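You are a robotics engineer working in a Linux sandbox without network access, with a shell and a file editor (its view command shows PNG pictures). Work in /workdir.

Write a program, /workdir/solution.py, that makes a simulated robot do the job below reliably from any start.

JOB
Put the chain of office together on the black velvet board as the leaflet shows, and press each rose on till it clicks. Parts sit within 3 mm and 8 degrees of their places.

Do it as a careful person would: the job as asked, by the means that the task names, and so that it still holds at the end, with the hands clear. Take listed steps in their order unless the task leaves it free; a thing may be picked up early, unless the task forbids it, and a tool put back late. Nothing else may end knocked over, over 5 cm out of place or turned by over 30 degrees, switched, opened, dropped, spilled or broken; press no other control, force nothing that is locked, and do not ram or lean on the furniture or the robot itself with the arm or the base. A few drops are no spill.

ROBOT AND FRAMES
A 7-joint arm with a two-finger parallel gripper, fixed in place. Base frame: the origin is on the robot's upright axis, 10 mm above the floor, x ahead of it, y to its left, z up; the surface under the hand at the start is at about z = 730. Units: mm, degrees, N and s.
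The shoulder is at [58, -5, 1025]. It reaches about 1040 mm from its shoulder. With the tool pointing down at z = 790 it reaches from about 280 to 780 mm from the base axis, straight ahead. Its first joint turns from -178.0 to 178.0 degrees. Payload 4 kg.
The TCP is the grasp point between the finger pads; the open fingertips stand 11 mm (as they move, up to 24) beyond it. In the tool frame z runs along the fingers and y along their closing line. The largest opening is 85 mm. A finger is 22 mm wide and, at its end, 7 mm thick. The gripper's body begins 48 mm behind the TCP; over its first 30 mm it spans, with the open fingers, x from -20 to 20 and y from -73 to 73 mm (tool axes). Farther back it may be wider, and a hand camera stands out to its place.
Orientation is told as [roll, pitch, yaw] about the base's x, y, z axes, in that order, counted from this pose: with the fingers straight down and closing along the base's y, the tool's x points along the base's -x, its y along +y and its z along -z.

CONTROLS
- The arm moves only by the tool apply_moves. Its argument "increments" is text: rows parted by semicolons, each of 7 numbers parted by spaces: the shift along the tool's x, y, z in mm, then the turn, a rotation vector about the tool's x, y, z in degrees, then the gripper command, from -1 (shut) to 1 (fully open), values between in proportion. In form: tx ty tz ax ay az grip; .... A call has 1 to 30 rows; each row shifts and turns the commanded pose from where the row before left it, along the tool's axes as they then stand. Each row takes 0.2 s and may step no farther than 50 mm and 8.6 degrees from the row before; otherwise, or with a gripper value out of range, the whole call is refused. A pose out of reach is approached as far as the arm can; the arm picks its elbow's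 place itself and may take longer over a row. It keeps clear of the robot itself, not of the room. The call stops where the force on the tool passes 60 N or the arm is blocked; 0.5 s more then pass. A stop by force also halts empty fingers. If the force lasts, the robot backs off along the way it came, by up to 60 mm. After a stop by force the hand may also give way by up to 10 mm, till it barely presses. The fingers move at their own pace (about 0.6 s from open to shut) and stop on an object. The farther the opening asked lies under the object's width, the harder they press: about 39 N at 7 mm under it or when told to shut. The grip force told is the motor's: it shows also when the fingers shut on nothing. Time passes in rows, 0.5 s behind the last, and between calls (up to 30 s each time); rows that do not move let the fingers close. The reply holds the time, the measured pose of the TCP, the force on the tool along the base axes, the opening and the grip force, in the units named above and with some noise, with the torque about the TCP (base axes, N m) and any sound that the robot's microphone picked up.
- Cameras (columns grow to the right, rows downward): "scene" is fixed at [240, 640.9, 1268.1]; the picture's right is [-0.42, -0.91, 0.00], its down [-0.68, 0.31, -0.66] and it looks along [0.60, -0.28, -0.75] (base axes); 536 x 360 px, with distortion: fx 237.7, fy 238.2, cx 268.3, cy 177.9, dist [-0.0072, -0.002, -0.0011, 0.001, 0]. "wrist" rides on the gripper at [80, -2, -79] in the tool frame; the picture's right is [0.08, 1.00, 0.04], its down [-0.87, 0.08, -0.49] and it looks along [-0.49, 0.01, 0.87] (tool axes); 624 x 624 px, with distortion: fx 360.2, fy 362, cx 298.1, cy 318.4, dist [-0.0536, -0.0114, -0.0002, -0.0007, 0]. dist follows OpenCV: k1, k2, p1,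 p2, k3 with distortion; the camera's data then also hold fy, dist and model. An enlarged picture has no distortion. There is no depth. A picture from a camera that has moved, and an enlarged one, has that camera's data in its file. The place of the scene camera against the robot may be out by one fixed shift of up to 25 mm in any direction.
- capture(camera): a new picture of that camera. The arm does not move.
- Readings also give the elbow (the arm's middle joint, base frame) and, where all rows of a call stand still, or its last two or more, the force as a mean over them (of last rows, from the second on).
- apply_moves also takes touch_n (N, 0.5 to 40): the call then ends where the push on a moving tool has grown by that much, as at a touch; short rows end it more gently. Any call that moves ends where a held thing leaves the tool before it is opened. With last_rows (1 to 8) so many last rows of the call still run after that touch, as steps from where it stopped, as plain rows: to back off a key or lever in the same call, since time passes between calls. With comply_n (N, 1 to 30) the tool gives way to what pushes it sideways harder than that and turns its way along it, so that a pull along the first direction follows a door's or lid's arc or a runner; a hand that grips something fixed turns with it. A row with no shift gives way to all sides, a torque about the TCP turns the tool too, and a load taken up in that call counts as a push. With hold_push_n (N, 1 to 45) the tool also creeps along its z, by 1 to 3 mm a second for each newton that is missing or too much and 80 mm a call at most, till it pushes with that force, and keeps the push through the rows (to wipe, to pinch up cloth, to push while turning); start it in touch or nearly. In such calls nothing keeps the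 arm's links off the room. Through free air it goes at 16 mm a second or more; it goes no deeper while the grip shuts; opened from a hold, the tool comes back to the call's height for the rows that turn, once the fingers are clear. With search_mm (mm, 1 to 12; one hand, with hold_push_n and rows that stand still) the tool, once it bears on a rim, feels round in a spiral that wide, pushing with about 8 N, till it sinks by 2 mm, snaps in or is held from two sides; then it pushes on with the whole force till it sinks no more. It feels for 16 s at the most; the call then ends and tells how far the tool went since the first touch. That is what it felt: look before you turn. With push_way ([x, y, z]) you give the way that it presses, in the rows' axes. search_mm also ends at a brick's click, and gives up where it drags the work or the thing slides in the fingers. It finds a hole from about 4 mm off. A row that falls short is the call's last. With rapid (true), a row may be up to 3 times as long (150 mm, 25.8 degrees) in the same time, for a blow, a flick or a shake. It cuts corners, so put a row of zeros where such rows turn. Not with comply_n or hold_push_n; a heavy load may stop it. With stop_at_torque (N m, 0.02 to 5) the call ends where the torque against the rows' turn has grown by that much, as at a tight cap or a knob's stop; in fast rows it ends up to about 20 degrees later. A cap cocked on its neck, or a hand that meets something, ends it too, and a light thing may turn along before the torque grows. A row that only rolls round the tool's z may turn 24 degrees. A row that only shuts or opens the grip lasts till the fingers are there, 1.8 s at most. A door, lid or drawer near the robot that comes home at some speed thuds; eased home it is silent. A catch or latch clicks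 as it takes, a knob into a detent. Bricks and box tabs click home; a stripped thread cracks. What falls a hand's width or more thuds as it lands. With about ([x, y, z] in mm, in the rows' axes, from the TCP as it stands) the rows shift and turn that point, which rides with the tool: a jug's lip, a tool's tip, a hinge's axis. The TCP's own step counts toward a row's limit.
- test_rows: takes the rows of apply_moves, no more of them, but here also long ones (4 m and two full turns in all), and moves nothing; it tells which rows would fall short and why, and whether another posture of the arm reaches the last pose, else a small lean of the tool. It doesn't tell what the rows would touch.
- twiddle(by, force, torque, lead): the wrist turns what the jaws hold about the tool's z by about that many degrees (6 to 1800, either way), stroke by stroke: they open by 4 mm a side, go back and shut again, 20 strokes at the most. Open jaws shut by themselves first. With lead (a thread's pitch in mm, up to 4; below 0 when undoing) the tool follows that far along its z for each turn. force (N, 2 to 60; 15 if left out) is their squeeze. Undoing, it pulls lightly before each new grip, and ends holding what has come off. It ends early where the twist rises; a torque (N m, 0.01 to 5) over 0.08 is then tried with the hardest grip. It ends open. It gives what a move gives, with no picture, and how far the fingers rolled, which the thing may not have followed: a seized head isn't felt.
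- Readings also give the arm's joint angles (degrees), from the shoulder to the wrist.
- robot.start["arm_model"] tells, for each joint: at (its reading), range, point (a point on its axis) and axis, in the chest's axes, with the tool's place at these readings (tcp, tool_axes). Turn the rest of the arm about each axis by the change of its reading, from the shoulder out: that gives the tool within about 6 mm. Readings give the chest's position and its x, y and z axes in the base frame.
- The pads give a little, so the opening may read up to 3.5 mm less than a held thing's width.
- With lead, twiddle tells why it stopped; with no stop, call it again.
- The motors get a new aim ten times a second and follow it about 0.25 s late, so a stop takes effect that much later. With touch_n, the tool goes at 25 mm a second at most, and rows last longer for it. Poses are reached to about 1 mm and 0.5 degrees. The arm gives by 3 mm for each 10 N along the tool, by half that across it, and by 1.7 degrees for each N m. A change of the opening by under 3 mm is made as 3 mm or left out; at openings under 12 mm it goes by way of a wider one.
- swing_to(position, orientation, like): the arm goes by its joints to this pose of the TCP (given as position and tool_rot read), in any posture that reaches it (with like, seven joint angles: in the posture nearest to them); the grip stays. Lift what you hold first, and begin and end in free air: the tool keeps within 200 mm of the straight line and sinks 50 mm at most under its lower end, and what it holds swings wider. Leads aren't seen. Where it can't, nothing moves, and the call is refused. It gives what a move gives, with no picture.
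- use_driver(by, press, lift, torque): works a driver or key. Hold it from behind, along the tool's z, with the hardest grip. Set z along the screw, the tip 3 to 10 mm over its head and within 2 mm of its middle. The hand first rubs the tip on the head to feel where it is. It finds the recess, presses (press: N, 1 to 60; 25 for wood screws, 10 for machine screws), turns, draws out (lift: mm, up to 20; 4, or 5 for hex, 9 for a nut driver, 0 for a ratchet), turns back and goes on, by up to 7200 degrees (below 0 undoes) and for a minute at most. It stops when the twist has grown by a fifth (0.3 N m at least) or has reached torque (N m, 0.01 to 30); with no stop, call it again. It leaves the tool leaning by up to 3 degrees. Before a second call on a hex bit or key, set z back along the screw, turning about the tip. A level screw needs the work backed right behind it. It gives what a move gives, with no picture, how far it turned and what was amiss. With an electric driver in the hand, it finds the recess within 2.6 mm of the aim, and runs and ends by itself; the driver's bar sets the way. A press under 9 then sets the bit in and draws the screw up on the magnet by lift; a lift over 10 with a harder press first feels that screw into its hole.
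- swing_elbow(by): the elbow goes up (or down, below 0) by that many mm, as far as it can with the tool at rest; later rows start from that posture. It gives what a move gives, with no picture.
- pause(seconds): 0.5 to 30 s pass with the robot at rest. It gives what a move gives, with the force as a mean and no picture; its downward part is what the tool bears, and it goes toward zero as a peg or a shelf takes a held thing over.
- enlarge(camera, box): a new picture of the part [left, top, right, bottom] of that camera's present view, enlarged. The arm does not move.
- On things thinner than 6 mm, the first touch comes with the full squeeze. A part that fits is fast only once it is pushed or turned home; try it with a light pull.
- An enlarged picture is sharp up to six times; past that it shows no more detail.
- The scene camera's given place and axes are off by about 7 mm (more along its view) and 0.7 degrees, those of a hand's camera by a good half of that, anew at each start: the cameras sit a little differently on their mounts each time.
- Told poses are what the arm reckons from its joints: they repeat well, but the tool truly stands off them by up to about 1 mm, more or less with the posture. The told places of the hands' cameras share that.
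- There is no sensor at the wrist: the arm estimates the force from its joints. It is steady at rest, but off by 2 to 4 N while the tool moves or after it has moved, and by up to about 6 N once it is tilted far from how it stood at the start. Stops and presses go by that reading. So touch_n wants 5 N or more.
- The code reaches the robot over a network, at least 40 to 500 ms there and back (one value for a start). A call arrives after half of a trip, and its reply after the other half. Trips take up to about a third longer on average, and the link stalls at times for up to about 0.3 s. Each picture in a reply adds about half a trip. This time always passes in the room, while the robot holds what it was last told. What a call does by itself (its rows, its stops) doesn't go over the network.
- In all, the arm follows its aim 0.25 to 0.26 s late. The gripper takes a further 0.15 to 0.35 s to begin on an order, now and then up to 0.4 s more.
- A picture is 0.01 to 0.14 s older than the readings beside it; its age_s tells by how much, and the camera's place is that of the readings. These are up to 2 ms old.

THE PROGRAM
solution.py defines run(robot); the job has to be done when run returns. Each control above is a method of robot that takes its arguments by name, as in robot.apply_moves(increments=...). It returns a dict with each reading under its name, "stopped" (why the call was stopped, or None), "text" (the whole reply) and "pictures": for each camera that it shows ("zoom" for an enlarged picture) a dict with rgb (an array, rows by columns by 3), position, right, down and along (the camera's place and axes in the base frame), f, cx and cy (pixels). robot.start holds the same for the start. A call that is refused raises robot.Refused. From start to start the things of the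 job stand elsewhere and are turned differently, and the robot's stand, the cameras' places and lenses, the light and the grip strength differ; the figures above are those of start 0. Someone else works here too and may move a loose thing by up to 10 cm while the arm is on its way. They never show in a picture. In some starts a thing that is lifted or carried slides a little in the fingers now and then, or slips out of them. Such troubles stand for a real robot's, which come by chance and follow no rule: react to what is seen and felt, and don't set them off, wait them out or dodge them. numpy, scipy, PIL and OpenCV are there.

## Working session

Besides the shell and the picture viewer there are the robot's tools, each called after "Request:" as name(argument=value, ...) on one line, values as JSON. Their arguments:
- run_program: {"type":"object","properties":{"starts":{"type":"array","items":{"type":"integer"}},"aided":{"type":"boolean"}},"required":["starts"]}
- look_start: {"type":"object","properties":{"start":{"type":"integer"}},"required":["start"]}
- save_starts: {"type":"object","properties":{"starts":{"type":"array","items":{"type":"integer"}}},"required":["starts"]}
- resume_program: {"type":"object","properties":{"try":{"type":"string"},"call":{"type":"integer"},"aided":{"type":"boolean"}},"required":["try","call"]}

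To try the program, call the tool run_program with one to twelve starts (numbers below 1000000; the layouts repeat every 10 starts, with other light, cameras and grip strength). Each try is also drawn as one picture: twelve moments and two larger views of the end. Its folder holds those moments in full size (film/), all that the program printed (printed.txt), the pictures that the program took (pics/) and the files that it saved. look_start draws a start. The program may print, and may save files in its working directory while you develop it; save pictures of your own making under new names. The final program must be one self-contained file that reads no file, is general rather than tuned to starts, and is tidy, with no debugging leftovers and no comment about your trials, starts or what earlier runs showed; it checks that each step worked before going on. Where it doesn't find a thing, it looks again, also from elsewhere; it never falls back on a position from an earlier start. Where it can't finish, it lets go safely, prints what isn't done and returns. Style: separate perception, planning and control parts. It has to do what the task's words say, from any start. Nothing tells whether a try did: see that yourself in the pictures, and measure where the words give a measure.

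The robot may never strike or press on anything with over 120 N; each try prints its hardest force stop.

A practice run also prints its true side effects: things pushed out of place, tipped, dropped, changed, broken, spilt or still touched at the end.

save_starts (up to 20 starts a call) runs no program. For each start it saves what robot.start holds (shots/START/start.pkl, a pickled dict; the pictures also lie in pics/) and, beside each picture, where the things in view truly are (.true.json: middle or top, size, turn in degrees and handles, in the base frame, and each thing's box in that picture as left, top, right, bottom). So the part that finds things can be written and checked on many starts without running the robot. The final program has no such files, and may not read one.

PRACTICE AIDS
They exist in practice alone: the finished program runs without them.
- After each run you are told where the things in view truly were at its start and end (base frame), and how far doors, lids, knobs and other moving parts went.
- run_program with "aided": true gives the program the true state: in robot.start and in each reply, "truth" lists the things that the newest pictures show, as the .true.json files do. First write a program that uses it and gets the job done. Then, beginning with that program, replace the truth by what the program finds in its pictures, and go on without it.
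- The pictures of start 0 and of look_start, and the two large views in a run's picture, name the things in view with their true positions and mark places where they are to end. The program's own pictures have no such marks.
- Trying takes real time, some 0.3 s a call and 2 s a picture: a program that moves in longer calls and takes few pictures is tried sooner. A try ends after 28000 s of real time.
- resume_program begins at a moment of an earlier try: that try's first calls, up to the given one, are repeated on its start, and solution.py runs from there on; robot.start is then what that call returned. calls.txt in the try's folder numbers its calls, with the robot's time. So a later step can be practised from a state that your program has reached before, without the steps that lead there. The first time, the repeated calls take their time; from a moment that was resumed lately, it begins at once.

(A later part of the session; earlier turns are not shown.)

View /workdir/dev/m.png

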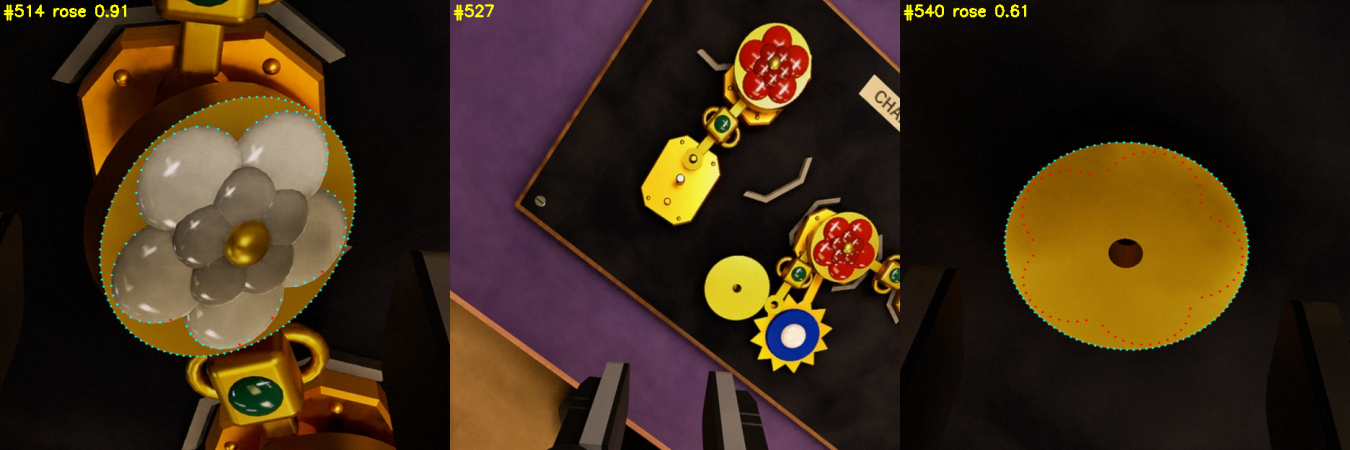

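```bash
cd /workdir && ls && wc -l src/*.py && cat build.sh && cat src/a_base.py src/b_shapes.py
```

```text
build.sh
dev
pics
runs
shots
solution.py
src
src_v1
start0
   98 src/a_base.py
  230 src/b_shapes.py
  319 src/c_vision.py
  216 src/d_mapping.py
  319 src/e_planning.py
  580 src/f_control.py
 1762 total
#!/bin/sh
# build.sh [final|faults]
cd /workdir; cat src/[a-z]_*.py > solution.py
[ "$1" = final ] || cat dev/debug.py >> solution.py
[ "$1" = faults ] && cat dev/faults.py >> solution.py
python -c "import ast;ast.parse(open('/workdir/solution.py').read())" && wc -l solution.py
"""Put the chain of office together on the velvet board, as its leaflet shows.

The pendant plate and four back plates go into the board's nests, four links
over the plates' pegs, and then the red and the white roses onto the posts.

The file has five parts: geometry, the things' shapes, perception, planning and
control. Units are mm, degrees and N. A pose is a 4 x 4 matrix in the base frame.
"""
import contextlib
import functools
import itertools
from dataclasses import dataclass, replace

import cv2
import numpy as np
from scipy import fft, ndimage
from scipy.optimize import least_squares
from scipy.spatial.transform import Rotation

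# =============================================================================
# Geometry
# =============================================================================

FINGERS_DOWN = np.diag([-1.0, 1.0, -1.0, 1.0])


def frame(position=(0, 0, 0), yaw=0.0, pitch=0.0, roll=0.0):
    pose = np.eye(4)
    pose[:3, :3] = Rotation.from_euler("xyz", [roll, pitch, yaw], degrees=True).as_matrix()
    pose[:3, 3] = position
    return pose


def hand_frame(position, heading, lean=0.0):
    """Tool pose with the camera's side toward heading and the fingers leaning that way."""
    return frame(position, heading + 180, lean) @ FINGERS_DOWN


def inverse(pose):
    return np.linalg.inv(pose)


def apply(pose, points):
    return np.asarray(points, float) @ pose[:3, :3].T + pose[:3, 3]


def nudged(pose, step):
    """The pose shifted by step[:3] and turned about its origin by step[3:] (base axes)."""
    moved = pose.copy()
    moved[:3, :3] = Rotation.from_rotvec(step[3:], degrees=True).as_matrix() @ pose[:3, :3]
    moved[:3, 3] += step[:3]
    return moved


def step_between(start, end):
    """The step for which nudged(start, step) is end."""
    turn = Rotation.from_matrix(end[:3, :3] @ start[:3, :3].T).as_rotvec(degrees=True)
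    return np.concatenate([end[:3, 3] - start[:3, 3], turn])


def raised(pose, height):
    moved = pose.copy()
    moved[2, 3] += height
    return moved


def yaw_of(pose):
    return np.degrees(np.arctan2(pose[1, 0], pose[0, 0]))


def tilt_of(pose):
    return np.degrees(np.arccos(np.clip(pose[2, 2], -1, 1)))


def levelled(pose):
    return frame(pose[:3, 3], yaw_of(pose))


def gap(first, second):
    """Level distance between two poses."""
    return np.linalg.norm(first[:2, 3] - second[:2, 3])


def wrapped(angle, period=360):
    return (angle + period / 2) % period - period / 2


def direction(angle):
    return np.array([np.cos(np.radians(angle)), np.sin(np.radians(angle)), 0.0])


def plane_grid(half_x, half_y, cell):
    """Points (rows, columns, 3) of the plane z = 0, with the origin at the middle one."""
    nx, ny = int(np.ceil(half_x / cell)), int(np.ceil(half_y / cell))
    x, y = np.meshgrid(np.arange(-nx, nx + 1) * cell, np.arange(-ny, ny + 1) * cell)
    return np.stack([x, y, np.zeros_like(x)], -1)


# =============================================================================
# Shapes: the things at their nominal size; the true scale is measured at the start
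# =============================================================================
#
# A shape's edges are rows of: point (3), tangent (3), the way the edge faces (3)
# and a flag for outline points, which have the brighter side on their left.

PLATE_HALF, PLATE_CORNER, PLATE_TOP, PLATE_BEVEL = (26.44, 20.57), 8.82, 7.85, 0.98
PEG_X, PEG_TOP, POST_TOP = 15.64, 12.15, 19.45
EYE_X, EYE_TOP, BOSS_TOP = 25.28, 4.4, 11.8
ROSE_RADIUS, ROSE_RIM, ROSE_TOP, ROSE_SEAT = 22.0, 7.9, 14.1, 12.65
STAR_Y = -66.64
ARC_RADIUS, ARC_STEP, NEST_TOP = 195.5, 24.0, 2.7
BOARD_HALF, BOARD_FRONT, BOARD_BACK = 191.3, -112.7, 103.2
BOARD_FRAME, BOARD_THICKNESS = 5.0, 11.8


def line_edges(start, end, count, facing=(0, 1), outline=False):
    """Points along a level edge; facing is (to its right, up)."""
    start, end = np.array(start, float), np.array(end, float)
    tangent = (end - start) / np.linalg.norm(end - start)
    face = np.array([tangent[1] * facing[0], -tangent[0] * facing[0], facing[1]])
    points = start + np.linspace(0.08, 0.92, count)[:, None] * (end - start)
    rest = np.concatenate([tangent, face / np.linalg.norm(face), [outline]])
    return np.hstack([points, np.tile(rest, (count, 1))])


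def polygon_edges(corners, z, spacing, sides=None, **kind):
    edges = []
    for i in sides or range(len(corners)):
        a, b = np.array(corners[i]), np.array(corners[(i + 1) % len(corners)])
        count = max(2, round(np.linalg.norm(b - a) / spacing))
        edges.append(line_edges([*a, z], [*b, z], count, **kind))
    return np.vstack(edges)


def circle_edges(centre, radius, count, span=180, facing=(0, 1), outline=False, hole=False):
    """Points of a level circle within span degrees of +x; facing is (outward, up)."""
    angle = np.radians(span * ((np.arange(count) + 0.5) * 2 / count - 1))
    out = np.stack([np.cos(angle), np.sin(angle), np.zeros(count)], 1)
    tangent = np.cross([0, 0, -1 if hole else 1], out)
    face = (out * facing[0] + [0, 0, facing[1]]) / np.hypot(*facing)
    return np.hstack([centre + radius * out, tangent, face, np.full((count, 1), outline)])


def placed_edges(pose, edges):
    turn = pose[:3, :3].T
    return np.hstack([apply(pose, edges[:, :3]), edges[:, 3:6] @ turn, edges[:, 6:9] @ turn,
                      edges[:, 9:]])


def octagon(grown=0.0):
    """The plate's corners, anticlockwise, with its sides moved out by grown."""
    a, b = np.add(PLATE_HALF, grown)
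    c = PLATE_CORNER + grown * (2 - np.sqrt(2))
    return [(a - c, -b), (a, c - b), (a, b - c), (a - c, b),
            (c - a, b), (-a, b - c), (-a, c - b), (c - a, -b)]


def plate_edges():
    return np.vstack([
        polygon_edges(octagon(), PLATE_TOP - PLATE_BEVEL, 2, facing=(1, 1), outline=True),
        polygon_edges(octagon(-PLATE_BEVEL), PLATE_TOP, 2),
        circle_edges((0, 0, POST_TOP), 1.97, 20),
        circle_edges((PEG_X, 0, PEG_TOP), 1.48, 10),
        circle_edges((-PEG_X, 0, PEG_TOP), 1.48, 10)])


def pendant_edges():
    star = [(0, STAR_Y) + (22.3 if i % 2 else 29.95) * direction(15 * i)[:2] for i in range(24)]
    return np.vstack([
        plate_edges(),
        polygon_edges(star, 5.1, 3, [i for i in range(24) if i not in (5, 6)], outline=True),
        circle_edges((0, STAR_Y, 9.3), 8.84, 24, outline=True)])


def link_edges():
    loop = np.vstack([
        circle_edges((6.7, 0, 2.6), 7.15, 16, span=62, outline=True),
        circle_edges((6.7, 0, 2.6), 4.5, 6, span=45, facing=(1, 0.6), outline=True, hole=True)])
    half = np.vstack([
        placed_edges(frame(yaw=90), loop),
        circle_edges((EYE_X, 0, EYE_TOP), 6.64, 26, span=145, outline=True),
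        circle_edges((EYE_X, 0, EYE_TOP), 2.9, 14, outline=True, hole=True),
        line_edges((11, -2.9, 4.15), (18, -2.9, 4.15), 5, outline=True),
        line_edges((18, 2.9, 4.15), (11, 2.9, 4.15), 5, outline=True)])
    return np.vstack([half, placed_edges(frame(yaw=180), half),
                      circle_edges((0, 0, 11.17), 5.06, 24, facing=(1, 1), outline=True,
                                   hole=True)])


def rose_edges():
    petal = circle_edges((12.21, 0, ROSE_RIM), 8.88, 14, span=80, facing=(1, 1.5))
    return np.vstack([circle_edges((0, 0, ROSE_RIM), ROSE_RADIUS, 110, outline=True)]
                     + [placed_edges(frame(yaw=72 * i), petal) for i in range(5)])


def nest_edges():
    sides = [0, 1, 2, 4, 5, 6]
    return np.vstack([
        polygon_edges(octagon(4.6), NEST_TOP, 2.5, sides, outline=True),
        polygon_edges(octagon(1.7), NEST_TOP, 2.5, sides),
        polygon_edges(octagon(0.3)[::-1], 0.75, 2.5, sides, facing=(1, 0.8), outline=True)])


def nest_frame(index, scale=1.0):
    """Pose of nest 0 (left) to 4 (right) on the board, whose origin is in the middle nest."""
    angle = (index - 2) * ARC_STEP
    return frame(scale * ARC_RADIUS * (direction(angle - 90) + (0, 1, 0)), angle)


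def link_frame(index, scale=1.0):
    """Pose of the link that joins the plates in the nests index and index + 1."""
    left = apply(nest_frame(index), (PEG_X, 0, PLATE_TOP))
    right = apply(nest_frame(index + 1), (-PEG_X, 0, PLATE_TOP))
    return frame(scale * (left + right) / 2, (index - 1.5) * ARC_STEP)


def rose_frame(index, scale=1.0):
    return raised(nest_frame(index, scale), scale * ROSE_SEAT)


def seat_edges(seat, nests):
    """Edges of the plates in these nests, in the frame of what is to sit on them."""
    return np.vstack([placed_edges(inverse(seat) @ nest_frame(i), plate_edges()) for i in nests])


def board_edges():
    label = [(54, 78.85), (54, 93), (-54, 93), (-54, 78.85)]
    velvet = [(BOARD_HALF, BOARD_BACK), (BOARD_HALF, BOARD_FRONT),
              (-BOARD_HALF, BOARD_FRONT), (-BOARD_HALF, BOARD_BACK)]
    return np.vstack([polygon_edges(label, 0.3, 3, outline=True),
                      polygon_edges(velvet, 0, 8, outline=True)])


def marked_board_edges():
    return np.vstack([board_edges()]
                     + [placed_edges(nest_frame(i), nest_edges()[::2]) for i in range(5)])


@dataclass(frozen=True)
class Grip:
    """One way to hold a thing; a rough one only serves to move it elsewhere."""
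    across: float        # direction of the closing line on the thing
    width: float
    tip_height: float    # of the fingertips over the thing's underside
    centre_y: float = 0.0
    cost: float = 0.0
    rough: bool = False


@dataclass(frozen=True, eq=False)
class Shape:
    name: str
    edges: np.ndarray
    period: float        # it looks the same when turned by this much
    body: np.ndarray     # upright cylinders (x, y, radius, height) that enclose it
    grips: tuple = ()
    bright: bool = True  # whether its outline is sure to be brighter on the inside

    @property
    def radius(self):
        return np.hypot(self.edges[:, 0], self.edges[:, 1]).max()

    def turned_like(self, pose, other):
        """Of the poses that look the same as this one, the nearest to the other."""
        turn = yaw_of(inverse(pose) @ other)
        return pose @ frame(yaw=turn - wrapped(turn, self.period))

    def on_gilt(self):
        return replace(self, bright=False)

    def scaled(self, scale):
        edges = self.edges.copy()
        edges[:, :3] *= scale
        grips = tuple(replace(g, width=g.width * scale, tip_height=g.tip_height * scale,
                              centre_y=g.centre_y * scale) for g in self.grips)
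        return Shape(self.name, edges, self.period, np.array(self.body) * scale, grips)


def make_shapes(scale):
    plate_body = [(0, 0, 3, POST_TOP), (-PEG_X, 0, 2.5, PEG_TOP), (PEG_X, 0, 2.5, PEG_TOP),
                  (-7.5, 0, 22.5, PLATE_TOP), (7.5, 0, 22.5, PLATE_TOP)]
    corner_grips = tuple(Grip(side * across, width, 1.5, cost=cost, rough=True)
                         for across, width, cost in ((45, 54.0, 12), (22, 57.0, 40), (68, 53.0, 40))
                         for side in (1, -1))
    boss_grips = tuple(Grip(across, 19.0, 5.4, cost=25, rough=True)
                       for across in (20, 40, 65, 115, 140, 160))
    star_grips = tuple(Grip(a, 55.0, 1.2, STAR_Y, 30, True) for a in (-60, -30, 0, 30, 60))
    shapes = [
        Shape("pendant", pendant_edges(), 360,
              plate_body + [(0, STAR_Y, 29, 10), (0, -30, 10, 5)],
              (Grip(0, 52.9, 2.6),) + corner_grips + star_grips),
        Shape("plate", plate_edges(), 180, plate_body,
              (Grip(90, 41.1, 1.5), Grip(0, 52.9, 2.6, cost=12)) + corner_grips),
        Shape("link", link_edges(), 180,
              [(0, 0, 10, BOSS_TOP), (0, 0, 14, EYE_TOP),
               (-22, 0, 10, EYE_TOP), (22, 0, 10, EYE_TOP)],
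              (Grip(90, 16.0, 5.0), Grip(0, 16.0, 5.4, cost=10, rough=True)) + boss_grips),
        Shape("rose", rose_edges(), 72, [(0, 0, ROSE_RADIUS, ROSE_TOP)],
              tuple(Grip(18 + 36 * i, 42.0, 1.5) for i in range(5))),
        Shape("nest", nest_edges(), 180, []),
        Shape("pegs", seat_edges(link_frame(0), (0, 1)), 360, []),
        Shape("post", seat_edges(rose_frame(0), (0,)), 180, []),
        Shape("board", board_edges(), 360, []),
        Shape("marked board", marked_board_edges(), 360, [])]
    return {shape.name: shape.scaled(scale) for shape in shapes}


def fingertip_reach(opening):
    """How far the fingertips stand beyond the TCP: they swing on 57 mm links."""
    return 24.5 - 57.15 * (1 - np.sqrt(1 - ((opening - 10) / 114.3) ** 2))


def finger_boxes(opening):
    """Boxes (low corner, high corner) round the fingers and the palm, in the tool frame."""
    inner, tip = opening / 2, fingertip_reach(opening)
    side = [((-11, inner, tip - 39), (11, inner + 7.5, tip)),
            ((-9, inner + 7, tip - 39), (9, inner + 15, tip - 17)),
            ((-20, inner, -48), (20, inner + 17, tip - 43)),
            ((-14, inner + 17, -48), (14, max(inner + 32, 46), tip - 48)),
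            ((-20, 0, -95), (20, 45, -48)),
            ((-14, 45, -90), (14, 64 + opening / 9, -48))]
    mirrored = [((lo[0], -hi[1], lo[2]), (hi[0], -lo[1], hi[2])) for lo, hi in side]
    return side + mirrored + [((-38, -43, -130), (38, 43, -55))]


CAMERA_BOXES = [((30, -25, -110), (102, 25, -58)), ((30, -47, -160), (108, 47, -110))]
WRIST_BOX = ((-45, -45, -350), (45, 45, -130))
```

```bash
cd /workdir && cat src/c_vision.py
```

```text
# =============================================================================
# Perception
# =============================================================================

# How far a fit may stray from its guess: shifts along and turns about the base's axes.
LYING = (20, 20, 0.7, 0.1, 0.1, 20)
FREE = (20, 20, 6, 8, 8, 20)
HELD = (5, 5, 1, 3, 3, 10)
SEATED = (20, 20, 1, 4, 4, 20)
UNSCALED = (20, 20, 30, 2, 2, 5)
FOUND = 0.45    # the least score of a fit that counts
# Gilt, enamel and the nests all have more of this mix of colours than cloth or velvet.
LUSTRE = np.float32([0.6, 0.6, -0.5])


def camera_frame(picture):
    pose = np.eye(4)
    pose[:3] = np.stack([picture[k] for k in ("right", "down", "along", "position")], 1)
    return pose


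class View:
    """A picture, its camera, and the boxes (pose, low, high) that hide parts of it."""

    def __init__(self, picture, mount_error=np.eye(4), blinds=()):
        self.rgb = np.asarray(picture["rgb"], np.float32)
        self.told = camera_frame(picture)
        self.pose = self.told @ mount_error
        self.focal = np.array([picture["f"], picture.get("fy", picture["f"])])
        self.centre = np.array([picture["cx"], picture["cy"]])
        self.distortion = picture.get("dist", np.zeros(5))
        self.blinds = list(blinds)
        self.lustre = np.log(np.maximum(self.rgb @ LUSTRE, 0) + 20)
        self.tones = cv2.GaussianBlur(20 * np.sqrt(self.rgb + 30), (0, 0), 0.8)

    @property
    def size(self):
        return np.array(self.rgb.shape[1::-1])

    def project(self, points):
        local = apply(inverse(self.pose), points)
        x, y = np.moveaxis(local[..., :2] / np.maximum(local[..., 2:], 1e-3), -1, 0)
        k1, k2, p1, p2, k3 = self.distortion
        r2 = np.minimum(x * x + y * y, 4.0)
        gain = np.maximum(1 + r2 * (k1 + r2 * (k2 + r2 * k3)), 0.75)
        bent = np.stack([x * gain + 2 * p1 * x * y + p2 * (r2 + 2 * x * x),
                         y * gain + 2 * p2 * x * y + p1 * (r2 + 2 * y * y)], -1)
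        return np.clip(bent * self.focal + self.centre, -1e4, 1e4)

    def pixel_size(self, point):
        """Width of one pixel at the point."""
        return max(apply(inverse(self.pose), point)[2], 1.0) / self.focal[0]

    def sees(self, points):
        """Which of the points lie in the picture with no blind before them."""
        pixels = self.project(points)
        seen = ((pixels > 3) & (pixels < self.size - 4)).all(-1)
        for pose, low, high in self.blinds:
            eye = apply(inverse(pose), self.pose[:3, 3])
            ray = apply(inverse(pose), points) - eye + 1e-9
            first, second = (low - eye) / ray, (high - eye) / ray
            enter = np.minimum(first, second).max(-1)
            leave = np.maximum(first, second).min(-1)
            seen &= (enter > leave) | (enter > 1) | (leave < 0)
        return seen

    def sample(self, image, points, blur=0.0):
        """The image's values at a grid of points; blur is in pixels."""
        if blur > 0.4:
            image = cv2.GaussianBlur(image, (0, 0), blur)
        return cv2.remap(image, self.project(points).astype(np.float32), None,
                         cv2.INTER_LINEAR, borderMode=cv2.BORDER_REPLICATE)


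@dataclass
class Sighting:
    pose: np.ndarray
    score: float


def best_of(sightings):
    return max(sightings, key=lambda sighting: sighting.score)


def match_outline(view, shape, guess, reach, cell, turns, floor=None):
    """Search the plane of guess, reach far and at the given turns, for the shape's outline.

    Gives the best sighting or, with floor, all that score more, the best first.
    """
    order = 1 if shape.bright else 2    # squaring makes opposite slopes alike
    outline = shape.edges[shape.edges[:, 9] > 0]
    height = np.median(outline[:, 2])
    plane = guess @ frame((0, 0, height))
    half = reach + shape.radius + 8 + 2 * cell
    grid = plane_grid(half, half, cell)
    points = apply(plane, grid)
    flat = view.sample(view.lustre, points, 0.45 * cell / view.pixel_size(plane[:3, 3]))
    flat = cv2.GaussianBlur(flat, (0, 0), 0.7)
    slope = (cv2.Sobel(flat, -1, 1, 0) + 1j * cv2.Sobel(flat, -1, 0, 1)) / 8
    slope *= view.sees(points) / np.hypot(np.abs(slope), 0.05)
    size = (fft.next_fast_len(len(flat)),) * 2
    spectrum = fft.fft2(slope.astype(np.complex64) ** order, size)
    eye = apply(inverse(plane), view.pose[:3, 3])
    best, best_turn = np.full(flat.shape, -1.0), np.zeros(flat.shape)
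    for turn in turns:
        edges = placed_edges(frame((0, 0, -height), turn), outline)
        spots = edges[:, :2] + (edges[:, :2] - eye[:2]) * edges[:, 2:3] / (eye[2] - edges[:, 2:3])
        columns, rows = np.round(spots / cell).astype(int).T
        pattern = np.zeros(size, np.complex64)
        np.add.at(pattern, (rows % size[0], columns % size[1]),
                  (1j * edges[:, 3] - edges[:, 4]) ** order)
        score = fft.ifft2(spectrum * fft.fft2(pattern).conj()).real[:len(flat), :len(flat)]
        best_turn[score > best] = turn
        best = np.maximum(best, score)
    best = np.where(np.abs(grid).max(-1) <= reach, best / len(outline), -1)
    if floor is None:
        peaks = [np.unravel_index(best.argmax(), best.shape)]
    else:
        peaks = zip(*np.nonzero((best > floor) & (best == cv2.dilate(best, np.ones((9, 9))))))
    found = [Sighting(guess @ frame(grid[p], best_turn[p]), best[p]) for p in peaks]
    return sorted(found, key=lambda sighting: -sighting.score)


def find_edges(view, edges, reach, bright):
    """Look across each edge, up to reach pixels far, for a step in the picture.

    Gives which edges are in view, which were found, their pixels and their normals.
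    """
    pixels = view.project(edges[:, :3])
    along = view.project(edges[:, :3] + 0.1 * edges[:, 3:6]) - pixels
    along /= np.linalg.norm(along, axis=1, keepdims=True) + 1e-9
    normals = np.stack([along[:, 1], -along[:, 0]], 1)
    sight = view.pose[:3, 3] - edges[:, :3]
    shown = view.sees(edges[:, :3])
    shown &= (sight * edges[:, 6:9]).sum(1) > 0.2 * np.linalg.norm(sight, axis=1)

    offsets = np.arange(-np.ceil(reach) - 1, np.ceil(reach) + 1.1, 0.5)
    probes = (pixels[:, None] + offsets[None, :, None] * normals[:, None]).astype(np.float32)
    profile = cv2.remap(view.tones, probes, None, cv2.INTER_CUBIC, borderMode=cv2.BORDER_REPLICATE)
    change = profile[:, 2:] - profile[:, :-2]
    strength = np.sqrt(change ** 2 @ np.float32([0.45, 0.45, 0.1]))
    wrong_way = bright & (edges[:, 9:] > 0) & (change[:, 1:-1] @ LUSTRE < 0)
    before, here, after = strength[:, :-2], strength[:, 1:-1], strength[:, 2:]
    offsets = offsets[2:-2]
    merit = ((here >= before) & (here > after) & (here > 2.5) & ~wrong_way) * np.minimum(here, 14)
    merit = merit * np.exp(-2 * (offsets / reach) ** 2)
    pick = np.arange(len(edges)), merit.argmax(1)
    bend = np.minimum(before[pick] - 2 * here[pick] + after[pick], -1e-6)
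    offset = offsets[pick[1]] + np.clip(0.25 * (before[pick] - after[pick]) / bend, -0.5, 0.5)
    return shown, shown & (merit[pick] > 0), pixels + offset[:, None] * normals, normals


def fit_edges(view, shape, guess, freedom, slack):
    """Move the shape from guess till its edges lie on the picture's, up to slack mm away.

    The score is the share of the edges in view that were found where they belong.
    """
    pixel = view.pixel_size(guess[:3, 3])
    step, prior = np.zeros(6), np.diag(1.0 / np.square(freedom))
    for reach in np.maximum(np.geomspace(slack, 0.35, 5 + round(slack)) / pixel, 1.5):
        edges = placed_edges(nudged(guess, step), shape.edges)
        shown, found, pixels, normals = find_edges(view, edges, reach, shape.bright)
        if found.sum() < 12:
            return Sighting(guess, 0.0)

        def misses(trial):
            points = apply(nudged(guess, trial), shape.edges[found, :3])
            return ((view.project(points) - pixels[found]) * normals[found]).sum(1)

        miss = misses(step)
        slopes = np.stack([misses(step + 0.01 * unit) - miss for unit in np.eye(6)], 1) / 0.01
        for _ in range(4):
            weights = 40 / len(miss) / ((reach / 5) ** 2 + miss ** 2)
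            step -= np.linalg.solve(slopes.T @ (weights[:, None] * slopes) + prior,
                                    slopes.T @ (weights * miss) + prior @ step)
            miss = misses(step)
    hits = (np.abs(miss) < max(0.18 / pixel, 0.7)).sum()
    return Sighting(nudged(guess, step), hits / max(shown.sum(), 0.3 * len(shown)))


def turn_to_petals(view, shape, pose):
    """The rose's pose turned to where its petals are: its round outline doesn't tell."""
    petals = shape.edges[shape.edges[:, 9] == 0]

    def contrast(turn):
        edges = placed_edges(pose @ frame(yaw=turn), petals)
        inward = np.cross(pose[:3, 2], edges[:, 3:6])
        inner, outer = view.sample(view.tones, np.stack([edges[:, :3] + 1.2 * inward,
                                                         edges[:, :3] - 0.7 * inward]))
        return np.sqrt(np.linalg.norm(inner - outer, axis=1))[view.sees(edges[:, :3])].sum()

    return pose @ frame(yaw=max(range(-36, 36, 2), key=contrast))


def match_near(view, shape, guess, reach, spread):
    """The best match for the shape's outline within reach mm and spread degrees of guess."""
    cell = max(0.6, view.pixel_size(guess[:3, 3]))
    count = 0 if shape.name == "rose" else int(np.radians(spread) * shape.radius / cell / 1.5)
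    turns = np.linspace(-spread, spread, 2 * count + 1) if count else [0]
    best = match_outline(view, shape, guess, reach, cell, turns)[0]
    if shape.name == "rose":
        best.pose = turn_to_petals(view, shape, best.pose)
    return best


def locate(view, shape, guess, reach, spread, freedom=LYING, slack=1.5):
    """Find the shape within reach mm and spread degrees of guess, as exactly as can be."""
    def fit(look):
        near = match_near(view, look, guess, reach, spread)
        return best_of(fit_edges(view, look, start, freedom, slack) for start in (near.pose, guess))

    seen = fit(shape)
    return seen if seen.score > 0.7 else best_of([seen, fit(shape.on_gilt())])


def locate_seated(view, shape, seat):
    """Find a part on its seat, where the things under it confuse its outline."""
    look = shape.on_gilt() if shape.name == "link" else shape
    starts = [seat] + [frame(2 * direction(way)) @ seat for way in range(0, 360, 60)]
    return best_of(fit_edges(view, look, start, SEATED, 2) for start in starts)


def rose_colour(view, shape, pose):
    ring = circle_edges((0, 0, 0.42 * shape.radius), 0.55 * shape.radius, 40)[None, :, :3]
    red, green, _ = np.median(view.sample(view.rgb, apply(pose, ring))[0], axis=0)
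    return "red" if red > 2.2 * green else "white"


@dataclass(eq=False)
class Part:
    shape: Shape
    pose: np.ndarray
    colour: str = ""
    score: float = 0.0
    step: object = None     # of the leaflet, once the part is fitted
    astray: bool = False    # fitted, but not seen in its place at the last check

    @property
    def kind(self):
        return f"{self.colour} {self.shape.name}".strip()

    def points(self):
        return apply(self.pose, self.shape.edges[:, :3])

    def blind(self):
        corners = self.shape.edges[:, :3]
        return self.pose, corners.min(0) * (1, 1, 0), np.minimum(corners.max(0), (1e3, 1e3, 7))

    def cylinders(self):
        """Its body in the base frame, as rows of x, y, radius and top."""
        body = self.shape.body
        tops = apply(self.pose, body[:, [0, 1, 3]])
        return np.column_stack([tops[:, :2], body[:, 2], tops[:, 2]])

    def overlaps(self, other):
        """Whether the two lie so far in each other that they can't both be there."""
        mine, theirs = self.cylinders()[:, None], other.cylinders()[None]
        distance = np.linalg.norm(mine[..., :2] - theirs[..., :2], axis=-1)
        return (distance < 0.8 * np.maximum(mine[..., 2], theirs[..., 2])).any()


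def distinct(parts):
    """The parts without those that a better sighting explains."""
    kept = []
    for part in sorted(parts, key=lambda p: -p.score - 0.3 * (p.shape.name == "pendant")):
        if not any(part.overlaps(other) for other in kept):
            kept.append(part)
    return kept


def rough_matches(view, shape, plane, reach):
    """Where the shape may lie within reach of the plane's origin, the likeliest first."""
    turns = [0] if shape.name == "rose" else np.arange(0, shape.period, 240 / shape.radius)
    return match_outline(view, shape, plane, reach, 1.5, turns, 0.42)


def confirm(view, shape, guess, freedom):
    """The part that a rough match stands for, scored by its outline and by its fine edges."""
    outline = match_near(view, shape, guess, 3, 6)
    seen = fit_edges(view, shape, outline.pose, freedom, 1.5)
    colour = rose_colour(view, shape, seen.pose) if shape.name == "rose" else ""
    return Part(shape, seen.pose, colour, (outline.score + seen.score) / 2)


def detect_parts(view, shapes, centre, reach, ground):
    """All parts that lie flat within reach of the point centre; ground gives what is under one."""
    parts = []
    for name in ("pendant", "plate", "link", "rose"):
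        for rough in rough_matches(view, shapes[name], frame(centre), reach)[:10]:
            spot = rough.pose[:3, 3]
            ray = spot - view.pose[:3, 3]
            guess = frame(spot + ray * (ground(spot)[2] - spot[2]) / ray[2], yaw_of(rough.pose))
            parts.append(confirm(view, shapes[name], guess, (20, 20, 2, 0.1, 0.1, 20)))
    return [part for part in parts if part.score > 0.66]


def detect_leaning(view, shape, centre, reach):
    """Matches for a part that lies askew on other things near the point centre."""
    slants = [(0, 0)] + [(tilt, way) for tilt in (12, 24) for way in range(0, 360, 45)]
    planes = [frame(centre + (0, 0, height), way, tilt)
              for height in (4, 14) for tilt, way in slants]
    parts = [confirm(view, look, rough.pose, FREE)
             for plane, look in itertools.product(planes, (shape, shape.on_gilt()))
             for rough in rough_matches(view, look, plane, reach)[:4]]
    return [replace(part, shape=shape) for part in parts if part.score > 0.6]


def detect_board(view, height):
    """The best match for the board on a level plane, as a sighting and a scale."""
    def search(guess, reach, cell, turns, scales):
        board = make_shapes(1.0)["board"]
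        return max(((match_outline(view, board.scaled(scale), guess, reach, cell, turns)[0], scale)
                    for scale in scales), key=lambda match: match[0].score)

    seen, scale = search(frame((200, 0, height)), 700, 8, range(0, 360, 4), (0.94, 1.02, 1.1, 1.18))
    return search(seen.pose, 20, 2.5, [*range(-5, 6), *range(175, 186)],
                  scale + np.linspace(-0.06, 0.06, 9))
```

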